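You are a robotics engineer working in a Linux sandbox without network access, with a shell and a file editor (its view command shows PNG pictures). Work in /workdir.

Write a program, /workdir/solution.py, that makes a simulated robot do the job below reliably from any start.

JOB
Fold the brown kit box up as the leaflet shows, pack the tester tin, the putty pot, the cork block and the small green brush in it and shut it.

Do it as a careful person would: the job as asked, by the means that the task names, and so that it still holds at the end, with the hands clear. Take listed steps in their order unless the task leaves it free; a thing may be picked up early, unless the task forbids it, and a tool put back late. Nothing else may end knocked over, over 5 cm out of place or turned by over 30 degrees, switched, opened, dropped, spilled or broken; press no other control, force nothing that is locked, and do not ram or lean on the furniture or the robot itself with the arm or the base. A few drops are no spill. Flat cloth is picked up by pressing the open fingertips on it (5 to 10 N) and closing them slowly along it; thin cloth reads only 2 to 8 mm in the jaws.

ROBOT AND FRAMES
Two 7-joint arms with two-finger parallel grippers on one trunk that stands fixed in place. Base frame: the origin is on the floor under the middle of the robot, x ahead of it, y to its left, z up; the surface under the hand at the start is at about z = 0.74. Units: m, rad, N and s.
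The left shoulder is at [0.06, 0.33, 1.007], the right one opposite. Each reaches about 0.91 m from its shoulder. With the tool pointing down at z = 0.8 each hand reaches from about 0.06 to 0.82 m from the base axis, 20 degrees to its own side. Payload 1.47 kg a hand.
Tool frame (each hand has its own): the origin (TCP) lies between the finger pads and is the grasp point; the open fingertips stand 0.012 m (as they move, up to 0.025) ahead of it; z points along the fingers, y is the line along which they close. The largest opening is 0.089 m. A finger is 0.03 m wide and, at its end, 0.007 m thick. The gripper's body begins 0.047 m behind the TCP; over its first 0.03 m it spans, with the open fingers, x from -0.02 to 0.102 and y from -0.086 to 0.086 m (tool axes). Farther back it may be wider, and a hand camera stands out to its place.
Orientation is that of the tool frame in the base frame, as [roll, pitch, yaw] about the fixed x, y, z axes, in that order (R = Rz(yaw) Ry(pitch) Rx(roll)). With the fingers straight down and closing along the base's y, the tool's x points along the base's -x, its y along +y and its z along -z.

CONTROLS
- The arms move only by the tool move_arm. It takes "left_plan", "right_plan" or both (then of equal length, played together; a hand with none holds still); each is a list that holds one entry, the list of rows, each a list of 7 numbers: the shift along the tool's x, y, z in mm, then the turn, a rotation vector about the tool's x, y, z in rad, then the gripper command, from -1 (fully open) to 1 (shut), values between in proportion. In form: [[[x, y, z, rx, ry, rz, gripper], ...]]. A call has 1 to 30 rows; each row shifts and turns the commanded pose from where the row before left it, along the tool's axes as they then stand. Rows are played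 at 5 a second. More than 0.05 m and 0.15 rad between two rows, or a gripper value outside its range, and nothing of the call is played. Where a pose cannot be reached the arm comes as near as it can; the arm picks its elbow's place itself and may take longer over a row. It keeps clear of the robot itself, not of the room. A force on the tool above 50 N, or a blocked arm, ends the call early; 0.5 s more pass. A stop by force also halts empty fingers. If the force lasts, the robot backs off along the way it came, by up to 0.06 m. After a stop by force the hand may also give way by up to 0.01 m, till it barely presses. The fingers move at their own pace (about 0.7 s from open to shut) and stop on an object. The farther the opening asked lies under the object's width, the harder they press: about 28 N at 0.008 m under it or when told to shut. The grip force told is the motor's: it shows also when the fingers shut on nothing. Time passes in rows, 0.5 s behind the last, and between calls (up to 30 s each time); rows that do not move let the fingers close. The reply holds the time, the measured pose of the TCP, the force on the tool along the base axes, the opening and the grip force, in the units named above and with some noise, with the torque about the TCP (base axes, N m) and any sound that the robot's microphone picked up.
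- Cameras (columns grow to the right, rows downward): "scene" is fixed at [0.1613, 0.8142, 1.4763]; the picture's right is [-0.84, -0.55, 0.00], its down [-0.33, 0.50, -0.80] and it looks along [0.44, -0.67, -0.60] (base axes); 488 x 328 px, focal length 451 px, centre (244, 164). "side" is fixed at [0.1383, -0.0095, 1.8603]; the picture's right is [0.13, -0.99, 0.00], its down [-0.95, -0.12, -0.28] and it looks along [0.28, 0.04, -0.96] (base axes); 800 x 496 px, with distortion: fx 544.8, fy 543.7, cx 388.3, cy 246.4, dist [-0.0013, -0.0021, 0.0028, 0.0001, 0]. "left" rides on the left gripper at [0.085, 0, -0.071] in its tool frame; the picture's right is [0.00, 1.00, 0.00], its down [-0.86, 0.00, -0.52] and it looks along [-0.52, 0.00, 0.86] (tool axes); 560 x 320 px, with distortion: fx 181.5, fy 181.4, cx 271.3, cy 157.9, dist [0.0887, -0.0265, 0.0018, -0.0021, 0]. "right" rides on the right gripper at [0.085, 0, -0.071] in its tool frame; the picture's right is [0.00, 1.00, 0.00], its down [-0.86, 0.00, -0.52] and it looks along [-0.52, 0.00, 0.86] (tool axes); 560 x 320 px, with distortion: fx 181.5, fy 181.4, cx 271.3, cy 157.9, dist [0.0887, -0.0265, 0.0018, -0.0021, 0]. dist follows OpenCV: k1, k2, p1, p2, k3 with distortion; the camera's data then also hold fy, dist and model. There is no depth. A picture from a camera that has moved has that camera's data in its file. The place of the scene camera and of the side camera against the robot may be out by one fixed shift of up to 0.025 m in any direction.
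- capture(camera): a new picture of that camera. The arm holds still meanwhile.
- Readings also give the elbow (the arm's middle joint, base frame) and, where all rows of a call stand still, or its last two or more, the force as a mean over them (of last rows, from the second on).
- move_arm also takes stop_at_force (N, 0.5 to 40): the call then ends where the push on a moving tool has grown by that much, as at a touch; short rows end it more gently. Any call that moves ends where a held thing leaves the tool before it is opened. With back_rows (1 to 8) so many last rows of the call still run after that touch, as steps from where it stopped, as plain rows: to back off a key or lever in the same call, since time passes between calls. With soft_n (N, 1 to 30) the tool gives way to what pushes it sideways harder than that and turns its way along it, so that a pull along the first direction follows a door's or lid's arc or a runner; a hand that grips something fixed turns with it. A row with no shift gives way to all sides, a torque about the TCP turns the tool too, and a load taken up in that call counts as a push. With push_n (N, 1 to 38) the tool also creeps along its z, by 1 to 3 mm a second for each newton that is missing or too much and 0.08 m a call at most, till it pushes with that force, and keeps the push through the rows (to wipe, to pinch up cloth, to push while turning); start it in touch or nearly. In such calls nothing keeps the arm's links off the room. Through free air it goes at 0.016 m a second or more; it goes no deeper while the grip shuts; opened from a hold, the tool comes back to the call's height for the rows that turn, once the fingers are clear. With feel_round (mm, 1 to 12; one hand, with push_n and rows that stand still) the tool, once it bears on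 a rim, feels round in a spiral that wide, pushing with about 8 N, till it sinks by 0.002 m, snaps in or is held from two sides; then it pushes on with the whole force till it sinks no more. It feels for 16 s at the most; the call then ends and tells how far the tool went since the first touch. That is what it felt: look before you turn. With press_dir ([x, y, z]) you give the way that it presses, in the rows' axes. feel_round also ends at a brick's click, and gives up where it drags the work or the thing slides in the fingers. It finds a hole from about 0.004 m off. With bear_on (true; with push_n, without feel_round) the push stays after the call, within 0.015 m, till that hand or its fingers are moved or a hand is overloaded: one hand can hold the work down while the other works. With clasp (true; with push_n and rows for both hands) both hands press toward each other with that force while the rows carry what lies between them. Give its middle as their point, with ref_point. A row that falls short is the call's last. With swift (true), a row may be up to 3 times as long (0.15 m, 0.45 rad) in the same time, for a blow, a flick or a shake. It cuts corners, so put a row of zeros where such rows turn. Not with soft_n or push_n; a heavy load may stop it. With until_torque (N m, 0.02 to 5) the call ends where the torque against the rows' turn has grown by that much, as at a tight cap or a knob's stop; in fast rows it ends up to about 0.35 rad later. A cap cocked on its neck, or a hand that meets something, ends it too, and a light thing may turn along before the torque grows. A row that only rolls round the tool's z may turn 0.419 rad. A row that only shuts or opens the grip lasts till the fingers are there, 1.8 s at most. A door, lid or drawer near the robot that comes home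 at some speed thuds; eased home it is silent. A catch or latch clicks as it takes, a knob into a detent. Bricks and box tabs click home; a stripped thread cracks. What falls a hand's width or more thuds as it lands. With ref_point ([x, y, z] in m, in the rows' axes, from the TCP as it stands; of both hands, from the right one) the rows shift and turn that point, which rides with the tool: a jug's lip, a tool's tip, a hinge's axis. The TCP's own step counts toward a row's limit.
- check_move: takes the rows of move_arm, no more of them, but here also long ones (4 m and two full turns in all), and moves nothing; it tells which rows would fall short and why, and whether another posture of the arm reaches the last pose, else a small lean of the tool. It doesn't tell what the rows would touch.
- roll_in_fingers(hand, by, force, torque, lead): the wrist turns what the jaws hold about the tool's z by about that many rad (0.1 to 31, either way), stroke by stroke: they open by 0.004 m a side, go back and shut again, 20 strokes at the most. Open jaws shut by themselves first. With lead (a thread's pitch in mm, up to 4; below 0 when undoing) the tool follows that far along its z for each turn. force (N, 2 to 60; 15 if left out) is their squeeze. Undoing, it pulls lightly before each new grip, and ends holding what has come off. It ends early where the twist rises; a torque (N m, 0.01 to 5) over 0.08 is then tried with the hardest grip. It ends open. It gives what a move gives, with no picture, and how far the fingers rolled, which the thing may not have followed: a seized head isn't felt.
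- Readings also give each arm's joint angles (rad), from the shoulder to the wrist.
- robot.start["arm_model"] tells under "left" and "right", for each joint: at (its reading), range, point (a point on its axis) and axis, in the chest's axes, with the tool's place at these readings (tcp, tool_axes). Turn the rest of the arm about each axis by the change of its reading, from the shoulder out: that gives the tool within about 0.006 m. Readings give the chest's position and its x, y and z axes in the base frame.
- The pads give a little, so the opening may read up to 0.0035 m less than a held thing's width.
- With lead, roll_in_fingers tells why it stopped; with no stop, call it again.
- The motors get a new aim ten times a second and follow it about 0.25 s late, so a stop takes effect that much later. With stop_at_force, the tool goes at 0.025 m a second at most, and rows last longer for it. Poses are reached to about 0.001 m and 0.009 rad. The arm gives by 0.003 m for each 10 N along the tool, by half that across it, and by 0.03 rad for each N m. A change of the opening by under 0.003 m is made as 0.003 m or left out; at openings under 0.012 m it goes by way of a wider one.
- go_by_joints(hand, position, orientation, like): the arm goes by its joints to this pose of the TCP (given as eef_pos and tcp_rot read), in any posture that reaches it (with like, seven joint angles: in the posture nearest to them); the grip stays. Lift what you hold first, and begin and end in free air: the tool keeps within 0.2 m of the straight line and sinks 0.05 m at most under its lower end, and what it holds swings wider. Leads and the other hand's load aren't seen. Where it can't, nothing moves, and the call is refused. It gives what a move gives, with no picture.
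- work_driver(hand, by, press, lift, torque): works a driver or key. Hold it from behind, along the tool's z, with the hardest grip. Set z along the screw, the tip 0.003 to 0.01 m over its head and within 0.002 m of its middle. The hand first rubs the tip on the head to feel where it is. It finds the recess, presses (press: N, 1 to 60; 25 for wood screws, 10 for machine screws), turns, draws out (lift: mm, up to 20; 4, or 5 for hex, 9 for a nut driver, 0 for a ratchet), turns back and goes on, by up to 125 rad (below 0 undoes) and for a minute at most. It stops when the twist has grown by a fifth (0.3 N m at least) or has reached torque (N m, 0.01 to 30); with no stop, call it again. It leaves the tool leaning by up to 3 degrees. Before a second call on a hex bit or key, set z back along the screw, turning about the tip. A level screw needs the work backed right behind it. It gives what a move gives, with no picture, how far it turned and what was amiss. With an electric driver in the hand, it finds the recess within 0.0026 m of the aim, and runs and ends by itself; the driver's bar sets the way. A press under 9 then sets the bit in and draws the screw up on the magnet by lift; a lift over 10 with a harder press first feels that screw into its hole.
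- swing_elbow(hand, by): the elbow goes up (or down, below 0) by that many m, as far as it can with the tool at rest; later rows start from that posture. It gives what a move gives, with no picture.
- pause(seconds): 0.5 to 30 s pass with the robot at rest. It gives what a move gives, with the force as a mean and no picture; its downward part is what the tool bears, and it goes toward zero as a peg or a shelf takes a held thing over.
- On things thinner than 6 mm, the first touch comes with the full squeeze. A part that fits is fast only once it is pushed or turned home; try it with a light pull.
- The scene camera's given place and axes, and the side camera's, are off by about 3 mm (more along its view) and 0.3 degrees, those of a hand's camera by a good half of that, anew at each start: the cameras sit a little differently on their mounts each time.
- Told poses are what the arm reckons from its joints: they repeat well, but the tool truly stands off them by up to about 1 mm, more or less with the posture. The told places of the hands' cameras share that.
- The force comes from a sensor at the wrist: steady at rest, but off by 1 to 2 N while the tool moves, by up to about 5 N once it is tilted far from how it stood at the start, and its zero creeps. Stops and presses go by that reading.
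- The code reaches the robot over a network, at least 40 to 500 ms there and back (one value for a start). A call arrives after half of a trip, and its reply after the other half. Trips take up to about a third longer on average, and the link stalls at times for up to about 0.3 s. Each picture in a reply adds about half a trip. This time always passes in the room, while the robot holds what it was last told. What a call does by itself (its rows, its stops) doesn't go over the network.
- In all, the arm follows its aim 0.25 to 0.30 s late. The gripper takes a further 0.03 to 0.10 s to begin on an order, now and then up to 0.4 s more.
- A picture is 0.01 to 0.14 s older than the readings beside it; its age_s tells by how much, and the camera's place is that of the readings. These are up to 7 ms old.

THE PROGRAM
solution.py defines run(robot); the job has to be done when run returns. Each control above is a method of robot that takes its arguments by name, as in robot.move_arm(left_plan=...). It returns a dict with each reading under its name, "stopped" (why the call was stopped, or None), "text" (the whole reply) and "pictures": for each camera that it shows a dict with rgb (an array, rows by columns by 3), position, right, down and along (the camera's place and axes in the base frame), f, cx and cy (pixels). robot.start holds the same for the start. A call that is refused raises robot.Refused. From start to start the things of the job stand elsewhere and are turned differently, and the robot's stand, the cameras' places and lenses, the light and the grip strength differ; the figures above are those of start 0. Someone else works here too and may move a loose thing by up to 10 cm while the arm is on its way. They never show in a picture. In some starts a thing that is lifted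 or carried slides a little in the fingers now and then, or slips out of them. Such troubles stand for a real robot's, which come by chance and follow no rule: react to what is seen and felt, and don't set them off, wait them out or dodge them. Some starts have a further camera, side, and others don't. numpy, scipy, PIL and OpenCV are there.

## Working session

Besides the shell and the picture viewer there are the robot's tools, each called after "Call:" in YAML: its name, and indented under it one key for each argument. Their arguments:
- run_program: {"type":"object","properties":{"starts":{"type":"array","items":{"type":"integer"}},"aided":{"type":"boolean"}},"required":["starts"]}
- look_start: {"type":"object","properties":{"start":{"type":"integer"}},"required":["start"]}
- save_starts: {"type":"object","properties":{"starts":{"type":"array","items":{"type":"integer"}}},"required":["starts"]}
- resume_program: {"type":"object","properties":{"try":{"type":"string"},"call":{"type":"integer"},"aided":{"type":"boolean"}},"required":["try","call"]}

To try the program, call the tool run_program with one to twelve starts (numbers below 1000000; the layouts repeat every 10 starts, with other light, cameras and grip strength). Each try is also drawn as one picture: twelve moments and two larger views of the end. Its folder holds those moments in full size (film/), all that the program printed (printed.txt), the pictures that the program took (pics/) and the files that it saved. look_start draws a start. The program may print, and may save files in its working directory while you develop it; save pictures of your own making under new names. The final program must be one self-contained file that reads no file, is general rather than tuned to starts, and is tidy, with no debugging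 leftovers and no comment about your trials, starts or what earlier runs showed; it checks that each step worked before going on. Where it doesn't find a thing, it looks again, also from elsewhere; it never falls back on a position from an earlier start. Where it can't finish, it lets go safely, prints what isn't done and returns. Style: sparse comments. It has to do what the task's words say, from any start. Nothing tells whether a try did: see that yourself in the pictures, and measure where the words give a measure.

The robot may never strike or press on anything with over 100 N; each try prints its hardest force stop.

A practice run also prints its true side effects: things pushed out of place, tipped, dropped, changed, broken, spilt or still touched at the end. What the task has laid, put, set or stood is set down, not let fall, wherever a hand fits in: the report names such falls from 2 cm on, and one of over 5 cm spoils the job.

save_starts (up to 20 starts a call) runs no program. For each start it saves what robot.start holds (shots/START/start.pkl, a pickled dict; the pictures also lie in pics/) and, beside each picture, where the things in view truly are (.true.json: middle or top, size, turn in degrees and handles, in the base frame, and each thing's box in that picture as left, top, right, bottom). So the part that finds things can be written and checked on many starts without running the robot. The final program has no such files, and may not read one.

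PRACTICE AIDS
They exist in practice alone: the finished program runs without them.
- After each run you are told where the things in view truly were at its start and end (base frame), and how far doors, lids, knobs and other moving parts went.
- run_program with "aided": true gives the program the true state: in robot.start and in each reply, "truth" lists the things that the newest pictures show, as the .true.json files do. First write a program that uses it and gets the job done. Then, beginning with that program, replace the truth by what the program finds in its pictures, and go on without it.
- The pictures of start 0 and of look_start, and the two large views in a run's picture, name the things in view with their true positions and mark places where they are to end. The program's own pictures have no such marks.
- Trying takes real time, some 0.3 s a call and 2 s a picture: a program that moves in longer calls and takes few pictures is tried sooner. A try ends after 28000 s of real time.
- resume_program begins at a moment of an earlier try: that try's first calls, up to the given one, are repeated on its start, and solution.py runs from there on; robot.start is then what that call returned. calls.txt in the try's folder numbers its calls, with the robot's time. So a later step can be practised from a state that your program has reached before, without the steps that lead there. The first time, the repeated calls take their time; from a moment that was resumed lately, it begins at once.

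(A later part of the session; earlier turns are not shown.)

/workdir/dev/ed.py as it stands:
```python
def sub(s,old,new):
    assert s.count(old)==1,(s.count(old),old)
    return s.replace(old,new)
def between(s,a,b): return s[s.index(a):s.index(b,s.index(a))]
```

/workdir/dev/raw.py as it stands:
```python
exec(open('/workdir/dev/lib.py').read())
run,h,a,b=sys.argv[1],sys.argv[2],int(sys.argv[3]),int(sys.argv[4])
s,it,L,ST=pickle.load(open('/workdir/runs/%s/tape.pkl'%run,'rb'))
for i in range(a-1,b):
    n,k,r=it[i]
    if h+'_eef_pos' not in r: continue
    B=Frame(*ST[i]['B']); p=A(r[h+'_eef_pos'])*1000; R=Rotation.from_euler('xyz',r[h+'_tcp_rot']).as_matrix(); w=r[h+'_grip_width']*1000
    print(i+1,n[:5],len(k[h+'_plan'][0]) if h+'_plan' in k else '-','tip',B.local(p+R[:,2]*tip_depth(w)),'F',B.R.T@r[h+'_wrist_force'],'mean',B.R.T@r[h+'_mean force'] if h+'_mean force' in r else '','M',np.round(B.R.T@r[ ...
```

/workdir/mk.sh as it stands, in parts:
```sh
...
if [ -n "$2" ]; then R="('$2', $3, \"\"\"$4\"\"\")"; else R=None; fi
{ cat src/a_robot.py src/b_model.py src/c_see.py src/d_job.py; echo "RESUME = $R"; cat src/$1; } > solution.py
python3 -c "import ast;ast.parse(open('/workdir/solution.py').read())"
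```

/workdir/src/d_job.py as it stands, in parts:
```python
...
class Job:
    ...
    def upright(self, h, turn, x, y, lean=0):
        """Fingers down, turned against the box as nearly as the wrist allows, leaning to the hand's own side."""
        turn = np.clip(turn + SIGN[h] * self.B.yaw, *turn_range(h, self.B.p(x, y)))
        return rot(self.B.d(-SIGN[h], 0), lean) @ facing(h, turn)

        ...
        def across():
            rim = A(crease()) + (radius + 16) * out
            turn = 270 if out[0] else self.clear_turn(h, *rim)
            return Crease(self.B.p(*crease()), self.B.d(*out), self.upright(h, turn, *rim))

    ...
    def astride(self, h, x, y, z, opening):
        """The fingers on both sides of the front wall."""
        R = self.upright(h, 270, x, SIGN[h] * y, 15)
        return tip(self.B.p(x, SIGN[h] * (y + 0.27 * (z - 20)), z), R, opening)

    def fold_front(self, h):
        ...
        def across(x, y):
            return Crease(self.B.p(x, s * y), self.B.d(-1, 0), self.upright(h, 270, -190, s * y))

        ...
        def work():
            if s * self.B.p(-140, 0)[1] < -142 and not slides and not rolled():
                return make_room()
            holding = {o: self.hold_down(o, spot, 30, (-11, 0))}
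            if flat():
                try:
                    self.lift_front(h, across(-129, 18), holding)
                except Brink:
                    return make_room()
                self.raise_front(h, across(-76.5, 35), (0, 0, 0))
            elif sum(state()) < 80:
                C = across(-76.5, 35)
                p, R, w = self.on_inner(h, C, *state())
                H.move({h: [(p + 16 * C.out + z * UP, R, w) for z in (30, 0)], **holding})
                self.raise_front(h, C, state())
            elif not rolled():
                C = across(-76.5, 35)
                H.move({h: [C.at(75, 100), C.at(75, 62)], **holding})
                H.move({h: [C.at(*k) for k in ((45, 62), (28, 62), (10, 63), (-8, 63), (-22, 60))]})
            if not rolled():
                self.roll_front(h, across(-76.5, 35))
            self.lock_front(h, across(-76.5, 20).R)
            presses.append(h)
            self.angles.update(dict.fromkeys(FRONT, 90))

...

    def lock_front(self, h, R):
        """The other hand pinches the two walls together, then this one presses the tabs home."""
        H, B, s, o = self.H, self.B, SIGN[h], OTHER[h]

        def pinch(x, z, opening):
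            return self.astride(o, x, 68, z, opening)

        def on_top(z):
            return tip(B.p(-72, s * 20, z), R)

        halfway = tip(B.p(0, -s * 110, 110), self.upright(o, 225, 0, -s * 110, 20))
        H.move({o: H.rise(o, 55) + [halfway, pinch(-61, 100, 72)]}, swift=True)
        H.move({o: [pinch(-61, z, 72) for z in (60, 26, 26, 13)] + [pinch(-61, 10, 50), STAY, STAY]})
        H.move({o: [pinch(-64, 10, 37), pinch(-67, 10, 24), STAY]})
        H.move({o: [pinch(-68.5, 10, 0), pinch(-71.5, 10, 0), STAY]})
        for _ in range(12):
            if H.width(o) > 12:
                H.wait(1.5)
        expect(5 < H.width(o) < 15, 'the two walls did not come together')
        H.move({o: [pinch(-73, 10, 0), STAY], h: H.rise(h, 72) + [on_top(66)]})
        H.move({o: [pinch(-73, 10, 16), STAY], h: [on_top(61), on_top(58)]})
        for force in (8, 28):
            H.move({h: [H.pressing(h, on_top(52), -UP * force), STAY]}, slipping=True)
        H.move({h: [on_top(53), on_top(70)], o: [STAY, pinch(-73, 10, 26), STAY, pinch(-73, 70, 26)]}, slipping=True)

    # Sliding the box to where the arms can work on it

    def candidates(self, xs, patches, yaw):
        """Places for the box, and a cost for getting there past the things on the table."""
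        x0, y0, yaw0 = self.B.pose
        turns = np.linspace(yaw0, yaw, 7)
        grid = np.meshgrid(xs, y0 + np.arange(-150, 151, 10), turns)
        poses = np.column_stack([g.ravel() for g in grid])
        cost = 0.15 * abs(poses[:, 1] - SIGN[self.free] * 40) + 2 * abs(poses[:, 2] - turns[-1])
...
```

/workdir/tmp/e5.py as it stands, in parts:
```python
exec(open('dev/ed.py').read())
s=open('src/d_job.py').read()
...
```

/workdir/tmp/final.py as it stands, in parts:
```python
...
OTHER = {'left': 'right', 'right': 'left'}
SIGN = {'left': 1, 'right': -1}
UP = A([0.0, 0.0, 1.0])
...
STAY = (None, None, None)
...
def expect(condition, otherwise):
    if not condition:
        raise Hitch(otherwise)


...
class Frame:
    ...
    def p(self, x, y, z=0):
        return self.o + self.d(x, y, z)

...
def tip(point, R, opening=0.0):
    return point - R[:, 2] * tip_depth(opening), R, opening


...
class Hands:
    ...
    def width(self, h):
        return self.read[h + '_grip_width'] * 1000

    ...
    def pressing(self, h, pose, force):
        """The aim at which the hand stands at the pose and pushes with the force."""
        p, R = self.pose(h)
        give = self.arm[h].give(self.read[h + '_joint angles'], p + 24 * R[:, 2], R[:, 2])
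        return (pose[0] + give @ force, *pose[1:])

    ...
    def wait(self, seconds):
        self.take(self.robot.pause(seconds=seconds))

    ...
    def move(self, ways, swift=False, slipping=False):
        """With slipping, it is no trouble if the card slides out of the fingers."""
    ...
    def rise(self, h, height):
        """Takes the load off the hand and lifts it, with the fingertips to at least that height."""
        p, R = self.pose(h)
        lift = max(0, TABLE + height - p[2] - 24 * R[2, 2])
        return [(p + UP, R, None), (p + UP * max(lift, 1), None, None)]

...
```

```bash
cd /workdir && python3 dev/raw.py 058_start60 right 73 85 | cut -c1-130; python3 dev/raw.py 058_start60 left 77 85 | cut -c1-130; python3 dev/raw.py 058_start79 left 77 84 | cut -c1-130;  python3 dev/raw.py 057_start69 left 77 84 | cut -c1-130
```

```text
73 move_ 11 tip [-50.5 -35.9  75.6] F [-4.5 -0.2  2.8] mean  M [0.01, 0.06, 0.0] w0.0 g16 q [0.3, 0.2, 0.2, 2.2, -0.1, 0.7, 2.3] 
74 move_ 3 tip [-31.3 -36.9  42.8] F [-1.1 -0.2  5.7] mean  M [-0.0, 0.03, -0.03] w0.0 g16 q  
75 move_ 3 tip [-36.7 -36.   23.9] F [2.9 0.3 5.6] mean  M [0.03, 0.1, 0.0] w0.0 g16 q  
76 move_ - tip [-38.6 -36.2  22.1] F [1.6 0.3 4.3] mean  M [-0.03, 0.07, 0.0] w0.0 g16 q  
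77 move_ - tip [-39.  -36.3  21.7] F [1.4 0.2 3.7] mean [1.3 0.2 3.6] M [0.01, 0.06, -0.01] w0.0 g17 q  
78 move_ - tip [-41.6 -36.6  19.3] F [ 0.  -0.4  0.2] mean  M [0.06, 0.0, 0.0] w0.0 g16 q  
79 move_ - tip [-41.6 -36.6  19.3] F [-0.2 -0.3  0.3] mean  M [0.05, -0.04, -0.01] w0.0 g16 q  
80 move_ 4 tip [-71.5 -20.4  65.2] F [0.2 0.2 0.1] mean  M [-0.03, 0.02, 0.0] w0.0 g16 q  
81 move_ 2 tip [-71.5 -20.4  57.5] F [0.1 0.3 0.2] mean  M [-0.04, 0.01, -0.01] w0.0 g16 q  
82 move_ 2 tip [-71.1 -19.9  53.3] F [-0.9 -0.1  3.1] mean  M [-0.07, 0.03, -0.02] w0.0 g16 q  STOP
83 move_ 2 tip [-71.  -19.7  52.5] F [ 0.2 -0.1 11.3] mean  M [-0.06, 0.05, -0.01] w0.0 g16 q  
84 move_ 2 tip [-70.5 -19.5  51.7] F [ 2.6  0.6 28.2] mean  M [-0.16, 0.03, 0.01] w0.0 g16 q  
85 move_ 5 tip [-71.9 -20.9  69. ] F [1.5 0.5 1.8] mean  M [0.03, -0.01, -0.04] w0.0 g16 q  
77 move_ 7 tip [-60.7  65.6   9.5] F [-0.3 -0.4 -0.4] mean [-0.3 -0.3 -0.3] M [0.04, 0.01, 0.02] w50.5 g0 q [0.7, 0.3, -0.1, 2.3, 
78 move_ 3 tip [-66.4  66.    9.9] F [ 0.1  0.1 -0.2] mean  M [-0.02, -0.01, 0.02] w26.1 g3 q  
79 move_ 3 tip [-71.5  65.5   8.8] F [ 0.1  0.1 -0.2] mean  M [0.0, 0.08, 0.01] w9.6 g20 q  
80 move_ 4 tip [-72.8  65.6   8.6] F [ 0.2  0.  -0.5] mean  M [-0.01, 0.09, -0.01] w9.2 g19 q  
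81 move_ 2 tip [-72.7  65.6   9.4] F [ 0.4 -0.4 -0.5] mean  M [-0.0, 0.05, -0.01] w18.2 g2 q  
82 move_ - tip [-72.8  65.6  10.2] F [-0.2 -0.6 -0.1] mean  M [-0.0, -0.09, -0.02] w17.5 g2 q  STOP
83 move_ - tip [-72.8  65.7  10.2] F [ 0.2  0.7 -0.5] mean  M [-0.0, -0.1, 0.0] w17.5 g2 q  
84 move_ - tip [-73.   65.6  10.2] F [ 0.9  0.7 -0.8] mean  M [0.04, -0.04, -0.02] w17.2 g2 q  
85 move_ 5 tip [-73.5  81.4  69.3] F [-1.4 -0.7 -1.5] mean  M [0.09, -0.09, -0.04] w27.7 g2 q  
77 move_ 7 tip [-60.9  64.9  10.2] F [-1.5 -0.1  0.1] mean [-1.4 -0.1  0.2] M [-0.02, -0.03, -0.01] w50.4 g1 q [0.6, 0.1, -0.2, 2.
78 move_ 3 tip [-66.6  64.8  10.6] F [-0.4  0.4  0.4] mean  M [-0.05, -0.11, 0.02] w24.8 g3 q  
79 move_ 3 tip [-71.1  65.3   9.8] F [-0.3 -0.1 -0.6] mean  M [0.07, 0.04, 0.0] w9.2 g16 q  
80 move_ 4 tip [-72.5  65.2   9.5] F [-0.5 -0.  -0.5] mean  M [0.04, -0.05, 0.0] w9.2 g15 q  
81 move_ 2 tip [-72.5  65.1  10.4] F [-0.6 -0.   0. ] mean  M [-0.02, -0.09, -0.02] w16.8 g3 q  
82 move_ - tip [-72.8  65.   10.3] F [-0.6  0.5 -0.7] mean  M [-0.06, -0.06, 0.0] w16.3 g2 q  
83 move_ - tip [-72.8  65.   10.3] F [-0.4  0.8 -1.2] mean  M [-0.03, -0.07, -0.01] w16.3 g1 q  
84 move_ 5 tip [-73.4  81.2  70. ] F [ 0.3  0.3 -1.2] mean  M [-0.12, 0.03, -0.01] w26.8 g2 q  
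77 move_ 7 tip [-60.7  65.4  10.3] F [-0.6 -0.1 -0.3] mean [-0.6  0.1 -0.1] M [-0.01, 0.03, -0.03] w50.4 g0 q [0.6, 0.2, -0.2, 2.5
78 move_ 3 tip [-66.1  64.8  10. ] F [0.4 0.3 0.4] mean  M [-0.02, 0.04, 0.01] w25.5 g6 q  
79 move_ 3 tip [-71.6  65.5   9. ] F [ 0.3  0.1 -0.1] mean  M [0.05, 0.1, -0.01] w9.2 g22 q  
80 move_ 4 tip [-72.9  65.2   9. ] F [ 0.3  0.1 -0.3] mean  M [0.04, 0.08, -0.01] w9.2 g23 q  
81 move_ 2 tip [-73.1  65.1   9.7] F [0.2 0.1 0.2] mean  M [-0.0, 0.01, 0.0] w16.3 g0 q  
82 move_ - tip [-73.2  65.1   9.8] F [0.  0.  0.3] mean  M [0.01, -0.01, 0.0] w16.3 g0 q  
83 move_ - tip [-73.2  65.1   9.9] F [0.2 0.  0.2] mean  M [0.01, 0.01, 0.0] w16.3 g0 q  
84 move_ 5 tip [-72.7  82.   69.9] F [0.6 0.1 0.5] mean  M [0.01, 0.08, -0.02] w26.5 g0 q  
```

```bash
cd /workdir && cat > tmp/e6.py <<'EOF'
exec(open('dev/ed.py').read())
s=open('src/d_job.py').read()
s=sub(s,between(s,"    def lock_front(self","    # Sliding the box"),'''    def pinch_front(self, h):
        """This hand pinches the two walls together."""
        H, B, s = self.H, self.B, SIGN[h]

        def pinch(x, z, opening):
            return self.astride(h, x, 68, z, opening)

        halfway = tip(B.p(0, s * 110, 110), self.upright(h, 225, 0, s * 110, 20))
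        H.move({h: H.rise(h, 55) + [halfway, pinch(-61, 100, 72)]}, swift=True)
        H.move({h: [pinch(-61, z, 72) for z in (60, 26, 26, 13)] + [pinch(-61, 10, 50), STAY, STAY]})
        H.move({h: [pinch(-64, 10, 37), pinch(-67, 10, 24), STAY]})
        H.move({h: [pinch(-68.5, 10, 0), pinch(-71.5, 10, 0), STAY]})
        for _ in range(12):
            if H.width(h) > 12:
                H.wait(1.5)
        expect(5 < H.width(h) < 15, 'the two walls did not come together')

    def lock_front(self, h, R, preloads=(10, 0, 20)):
        """Presses on the wall while the other hand's pinch is eased, till the tabs click into their slots."""
        H, B, s, o = self.H, self.B, SIGN[h], OTHER[h]

        def pinch(opening, x=-73, z=10):
            return self.astride(o, x, 68, z, opening)

        def on_top(z, force=0):
            return H.pressing(h, tip(B.p(-72, s * 20, z), R), -force * UP)

        H.move({o: [pinch(0), STAY], h: H.rise(h, 72) + [on_top(66)]})
        for preload in preloads:
            H.move({o: [pinch(0), STAY, STAY], h: [on_top(61), on_top(57)] + ([on_top(52, preload)] if preload else [])}, slipping=True)
            H.move({o: [pinch(16), STAY]}, slipping=True)
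            for force in (max(8, preload), 28):
                H.move({h: [on_top(52, force), STAY]}, slipping=True)
            if 'click' in H.heard:
                break
        H.move({h: [on_top(52, 10)], o: [pinch(26), STAY, pinch(50, -66), pinch(76, -58), STAY, pinch(76, -58, 80)]}, slipping=True)
        H.move({h: [on_top(53), on_top(70)]}, slipping=True)

''')
s=sub(s,"            self.lock_front(h, across(-76.5, 20).R)","            self.pinch_front(o)\n            self.lock_front(h, across(-76.5, 20).R)")
open('src/d_job.py','w').write(s)
EOF
python3 tmp/e6.py; ./mk.sh z_dev.py 058_start60 80 "J.lock_front('right', J.H.aim['right'][1]); J.H.wait(1)"
```

```text
(no output)
```

Call:
resume_program:
  try: "058_start60"
  call: 80
  aided: true

```text
start 60: the program ran to its end; ended at 197 s after 3 calls; force stops 1, the hardest at 50 N; side effects: kit box front is still touched; kit box roll is still touched; kit box inner is still touched; picture: runs/059_start60/film.png
truly, at the start (base frame, m): brown kit box middle [0.499, -0.045, 0.741], turned -94.0 degrees; tester tin middle [0.402, 0.176, 0.751], turned 90.0 degrees; brown kit box inside top [0.5, -0.045, 0.743], turned -94.0 degrees; putty pot middle [0.344, -0.274, 0.751], turned 96.0 degrees; cork block middle [0.491, 0.198, 0.75], turned 76.0 degrees; small green brush middle [0.495, -0.371, 0.748], turned -67.0 degrees; brown kit box left front ear middle [0.406, 0.093, 0.741], turned to -0.0 degrees (shut 90.0, open 0.0); brown kit box left side middle [0.508, 0.086, 0.741], turned to 0.0 degrees (shut 90.0, open 0.0); brown kit box left back ear middle [0.609, 0.078, 0.741], turned to 0.0 degrees (shut 90.0, open 0.0); brown kit box front wall middle [0.398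, -0.038, 0.741], turned to -0.0 degrees (shut 90.0, open 0.0); brown kit box wall top middle [0.37, -0.036, 0.741], turned to -0.0 degrees (shut 90.0, open 0.0); brown kit box inner wall middle [0.343, -0.034, 0.741], turned to -0.0 degrees (shut 90.0, open 0.0); brown kit box right side middle [0.489, -0.176, 0.741], turned to 0.0 degrees (shut 90.0, open 0.0); brown kit box right front ear middle [0.387, -0.168, 0.741], turned to -0.0 degrees (shut 90.0, open 0.0); brown kit box right back ear middle [0.59, -0.183, 0.741], turned to 0.0 degrees (shut 90.0, open 0.0); brown kit box back wall middle [0.6, -0.053, 0.741], turned to -0.0 degrees (shut 90.0, open 0.0)
truly, at the end (base frame, m): brown kit box middle [0.501, -0.047, 0.741], turned -94.0 degrees; tester tin middle [0.402, 0.176, 0.751], turned 90.0 degrees; brown kit box inside top [0.502, -0.047, 0.743], turned -94.0 degrees; putty pot middle [0.344, -0.274, 0.751], turned 96.0 degrees; cork block middle [0.581, 0.197, 0.75], turned 76.0 degrees; small green brush middle [0.495, -0.371, 0.748], turned -67.0 degrees; brown kit box left front ear middle [0.432, 0.034, 0.765], turned to 89.6 degrees (shut 90.0, open 0.0); brown kit box wall top middle [0.427, -0.042, 0.792], turned to 70.6 degrees (shut 90.0, open 0.0); brown kit box inner wall middle [0.433, -0.043, 0.769], turned to 103.5 degrees (shut 90.0, open 0.0); brown kit box front wall middle [0.424, -0.042, 0.766], turned to 89.4 degrees (shut 90.0, open 0.0); brown kit box right front ear middle [0.422, -0.119, 0.765], turned to 89.6 degrees (shut 90.0, open 0.0); brown kit box left side middle [0.507, 0.059, 0.766], turned to 91.5 degrees (shut 90.0, open 0.0); brown kit box right side middle [0.494, -0.153, 0.766], turned to 91.5 degrees (shut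 90.0, open 0.0); brown kit box left back ear middle [0.577, 0.027, 0.765], turned to 93.0 degrees (shut 90.0, open 0.0); brown kit box right back ear middle [0.566, -0.13, 0.765], turned to 96.3 degrees (shut 90.0, open 0.0); brown kit box back wall middle [0.602, -0.053, 0.741], turned to -0.0 degrees (shut 90.0, open 0.0)
truly, parts that move: brown kit box left front ear turns from 90 (shut) to 0 (open) degrees: -0 at the start, -56.8 to 167.1 on the way, 89.6 at the end; brown kit box left side turns from 90 (shut) to 0 (open) degrees: 0 at the start, 0 to 154.1 on the way, 91.5 at the end; brown kit box left back ear turns from 90 (shut) to 0 (open) degrees: 0 at the start, -56.8 to 168.5 on the way, 93 at the end; brown kit box front wall turns from 90 (shut) to 0 (open) degrees: -0 at the start, -0 to 90.7 on the way, 89.4 at the end; brown kit box wall top turns from 90 (shut) to 0 (open) degrees: -0 at the start, -0 to 73.2 on the way, 70.6 at the end; brown kit box inner wall turns from 90 (shut) to 0 (open) degrees: -0 at the start, -0 to 110.3 on the way, 103.5 at the end; brown kit box right side turns from 90 (shut) to 0 (open) degrees: 0 at the start, 0 to 153.6 on the way, 91.5 at the end; brown kit box right front ear turns from 90 (shut) to 0 (open) degrees: -0 at the start, -55.2 to 168.1 on the way, 89.6 at the end
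```

```bash
cd /workdir && cat runs/059_start60/log.txt | cut -c1-220
```

```text
#1 194 lock_front L[-73.0,65.4,9.6] F[0.1,0.0,-0.1] w9 R[-71.7,-19.3,66.3] F[0.4,0.3,0.5] fw=90 iw=110 lbe=93 lfe=90 ls=92 rbe=96 rfe=90 rs=92 wt=70 
#2 196 lock_front L[-73.4,66.3,8.7] F[-0.2,2.3,-4.2] w9 R[-71.8,-19.2,54.2] F[-1.3,-1.5,14.2] 
#3 197 lock_front L[-71.0,63.3,12.7] F[-1.4,-0.2,2.6] w14 R[-72.2,-19.5,54.0] F[0.0,0.0,0.6] iw=103 stopped in row 1 (left hand): the force on the tool passed its limit at 50 N (the readings
Traceback (most recent call last):
  File "solution.py", line 269, in move
    return self.move(ways, swift)
           ~~~~~~~~~^^^^^^^^^^^^^
  File "solution.py", line 281, in move
    self.take(reply)
    ~~~~~~~~~^^^^^^^
  File "solution.py", line 1594, in take
    _take(self, reply)
    ~~~~~^^^^^^^^^^^^^
  File "solution.py", line 226, in take
    raise Hitch(reply['stopped'])
<run_path>.Hitch: stopped in row 1 (left hand): the force on the tool passed its limit at 50 N (the readings are from after the stop); the commanded pose is now the measured one

During handling of the above exception, another exception occurred:

Traceback (most recent call last):
  File "solution.py", line 1663, in run
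    exec(RESUME[2], dict(globals(), J=J, T=T)); print('DONE')
    ~~~~^^^^^^^^^^^^^^^^^^^^^^^^^^^^^^^^^^^^^^
  File "<string>", line 1, in <module>
  File "solution.py", line 1218, in lock_front
    H.move({o: [pinch(16), STAY]}, slipping=True)
    ~~~~~~^^^^^^^^^^^^^^^^^^^^^^^^^^^^^^^^^^^^^^^
  File "solution.py", line 271, in move
    expect('held thing' in str(hitch), hitch)
    ~~~~~~^^^^^^^^^^^^^^^^^^^^^^^^^^^^^^^^^^^
  File "solution.py", line 44, in expect
    raise Hitch(otherwise)
<run_path>.Hitch: stopped in row 1 (left hand): the force on the tool passed its limit at 50 N (the readings are from after the stop); the commanded pose is now the measured one
```

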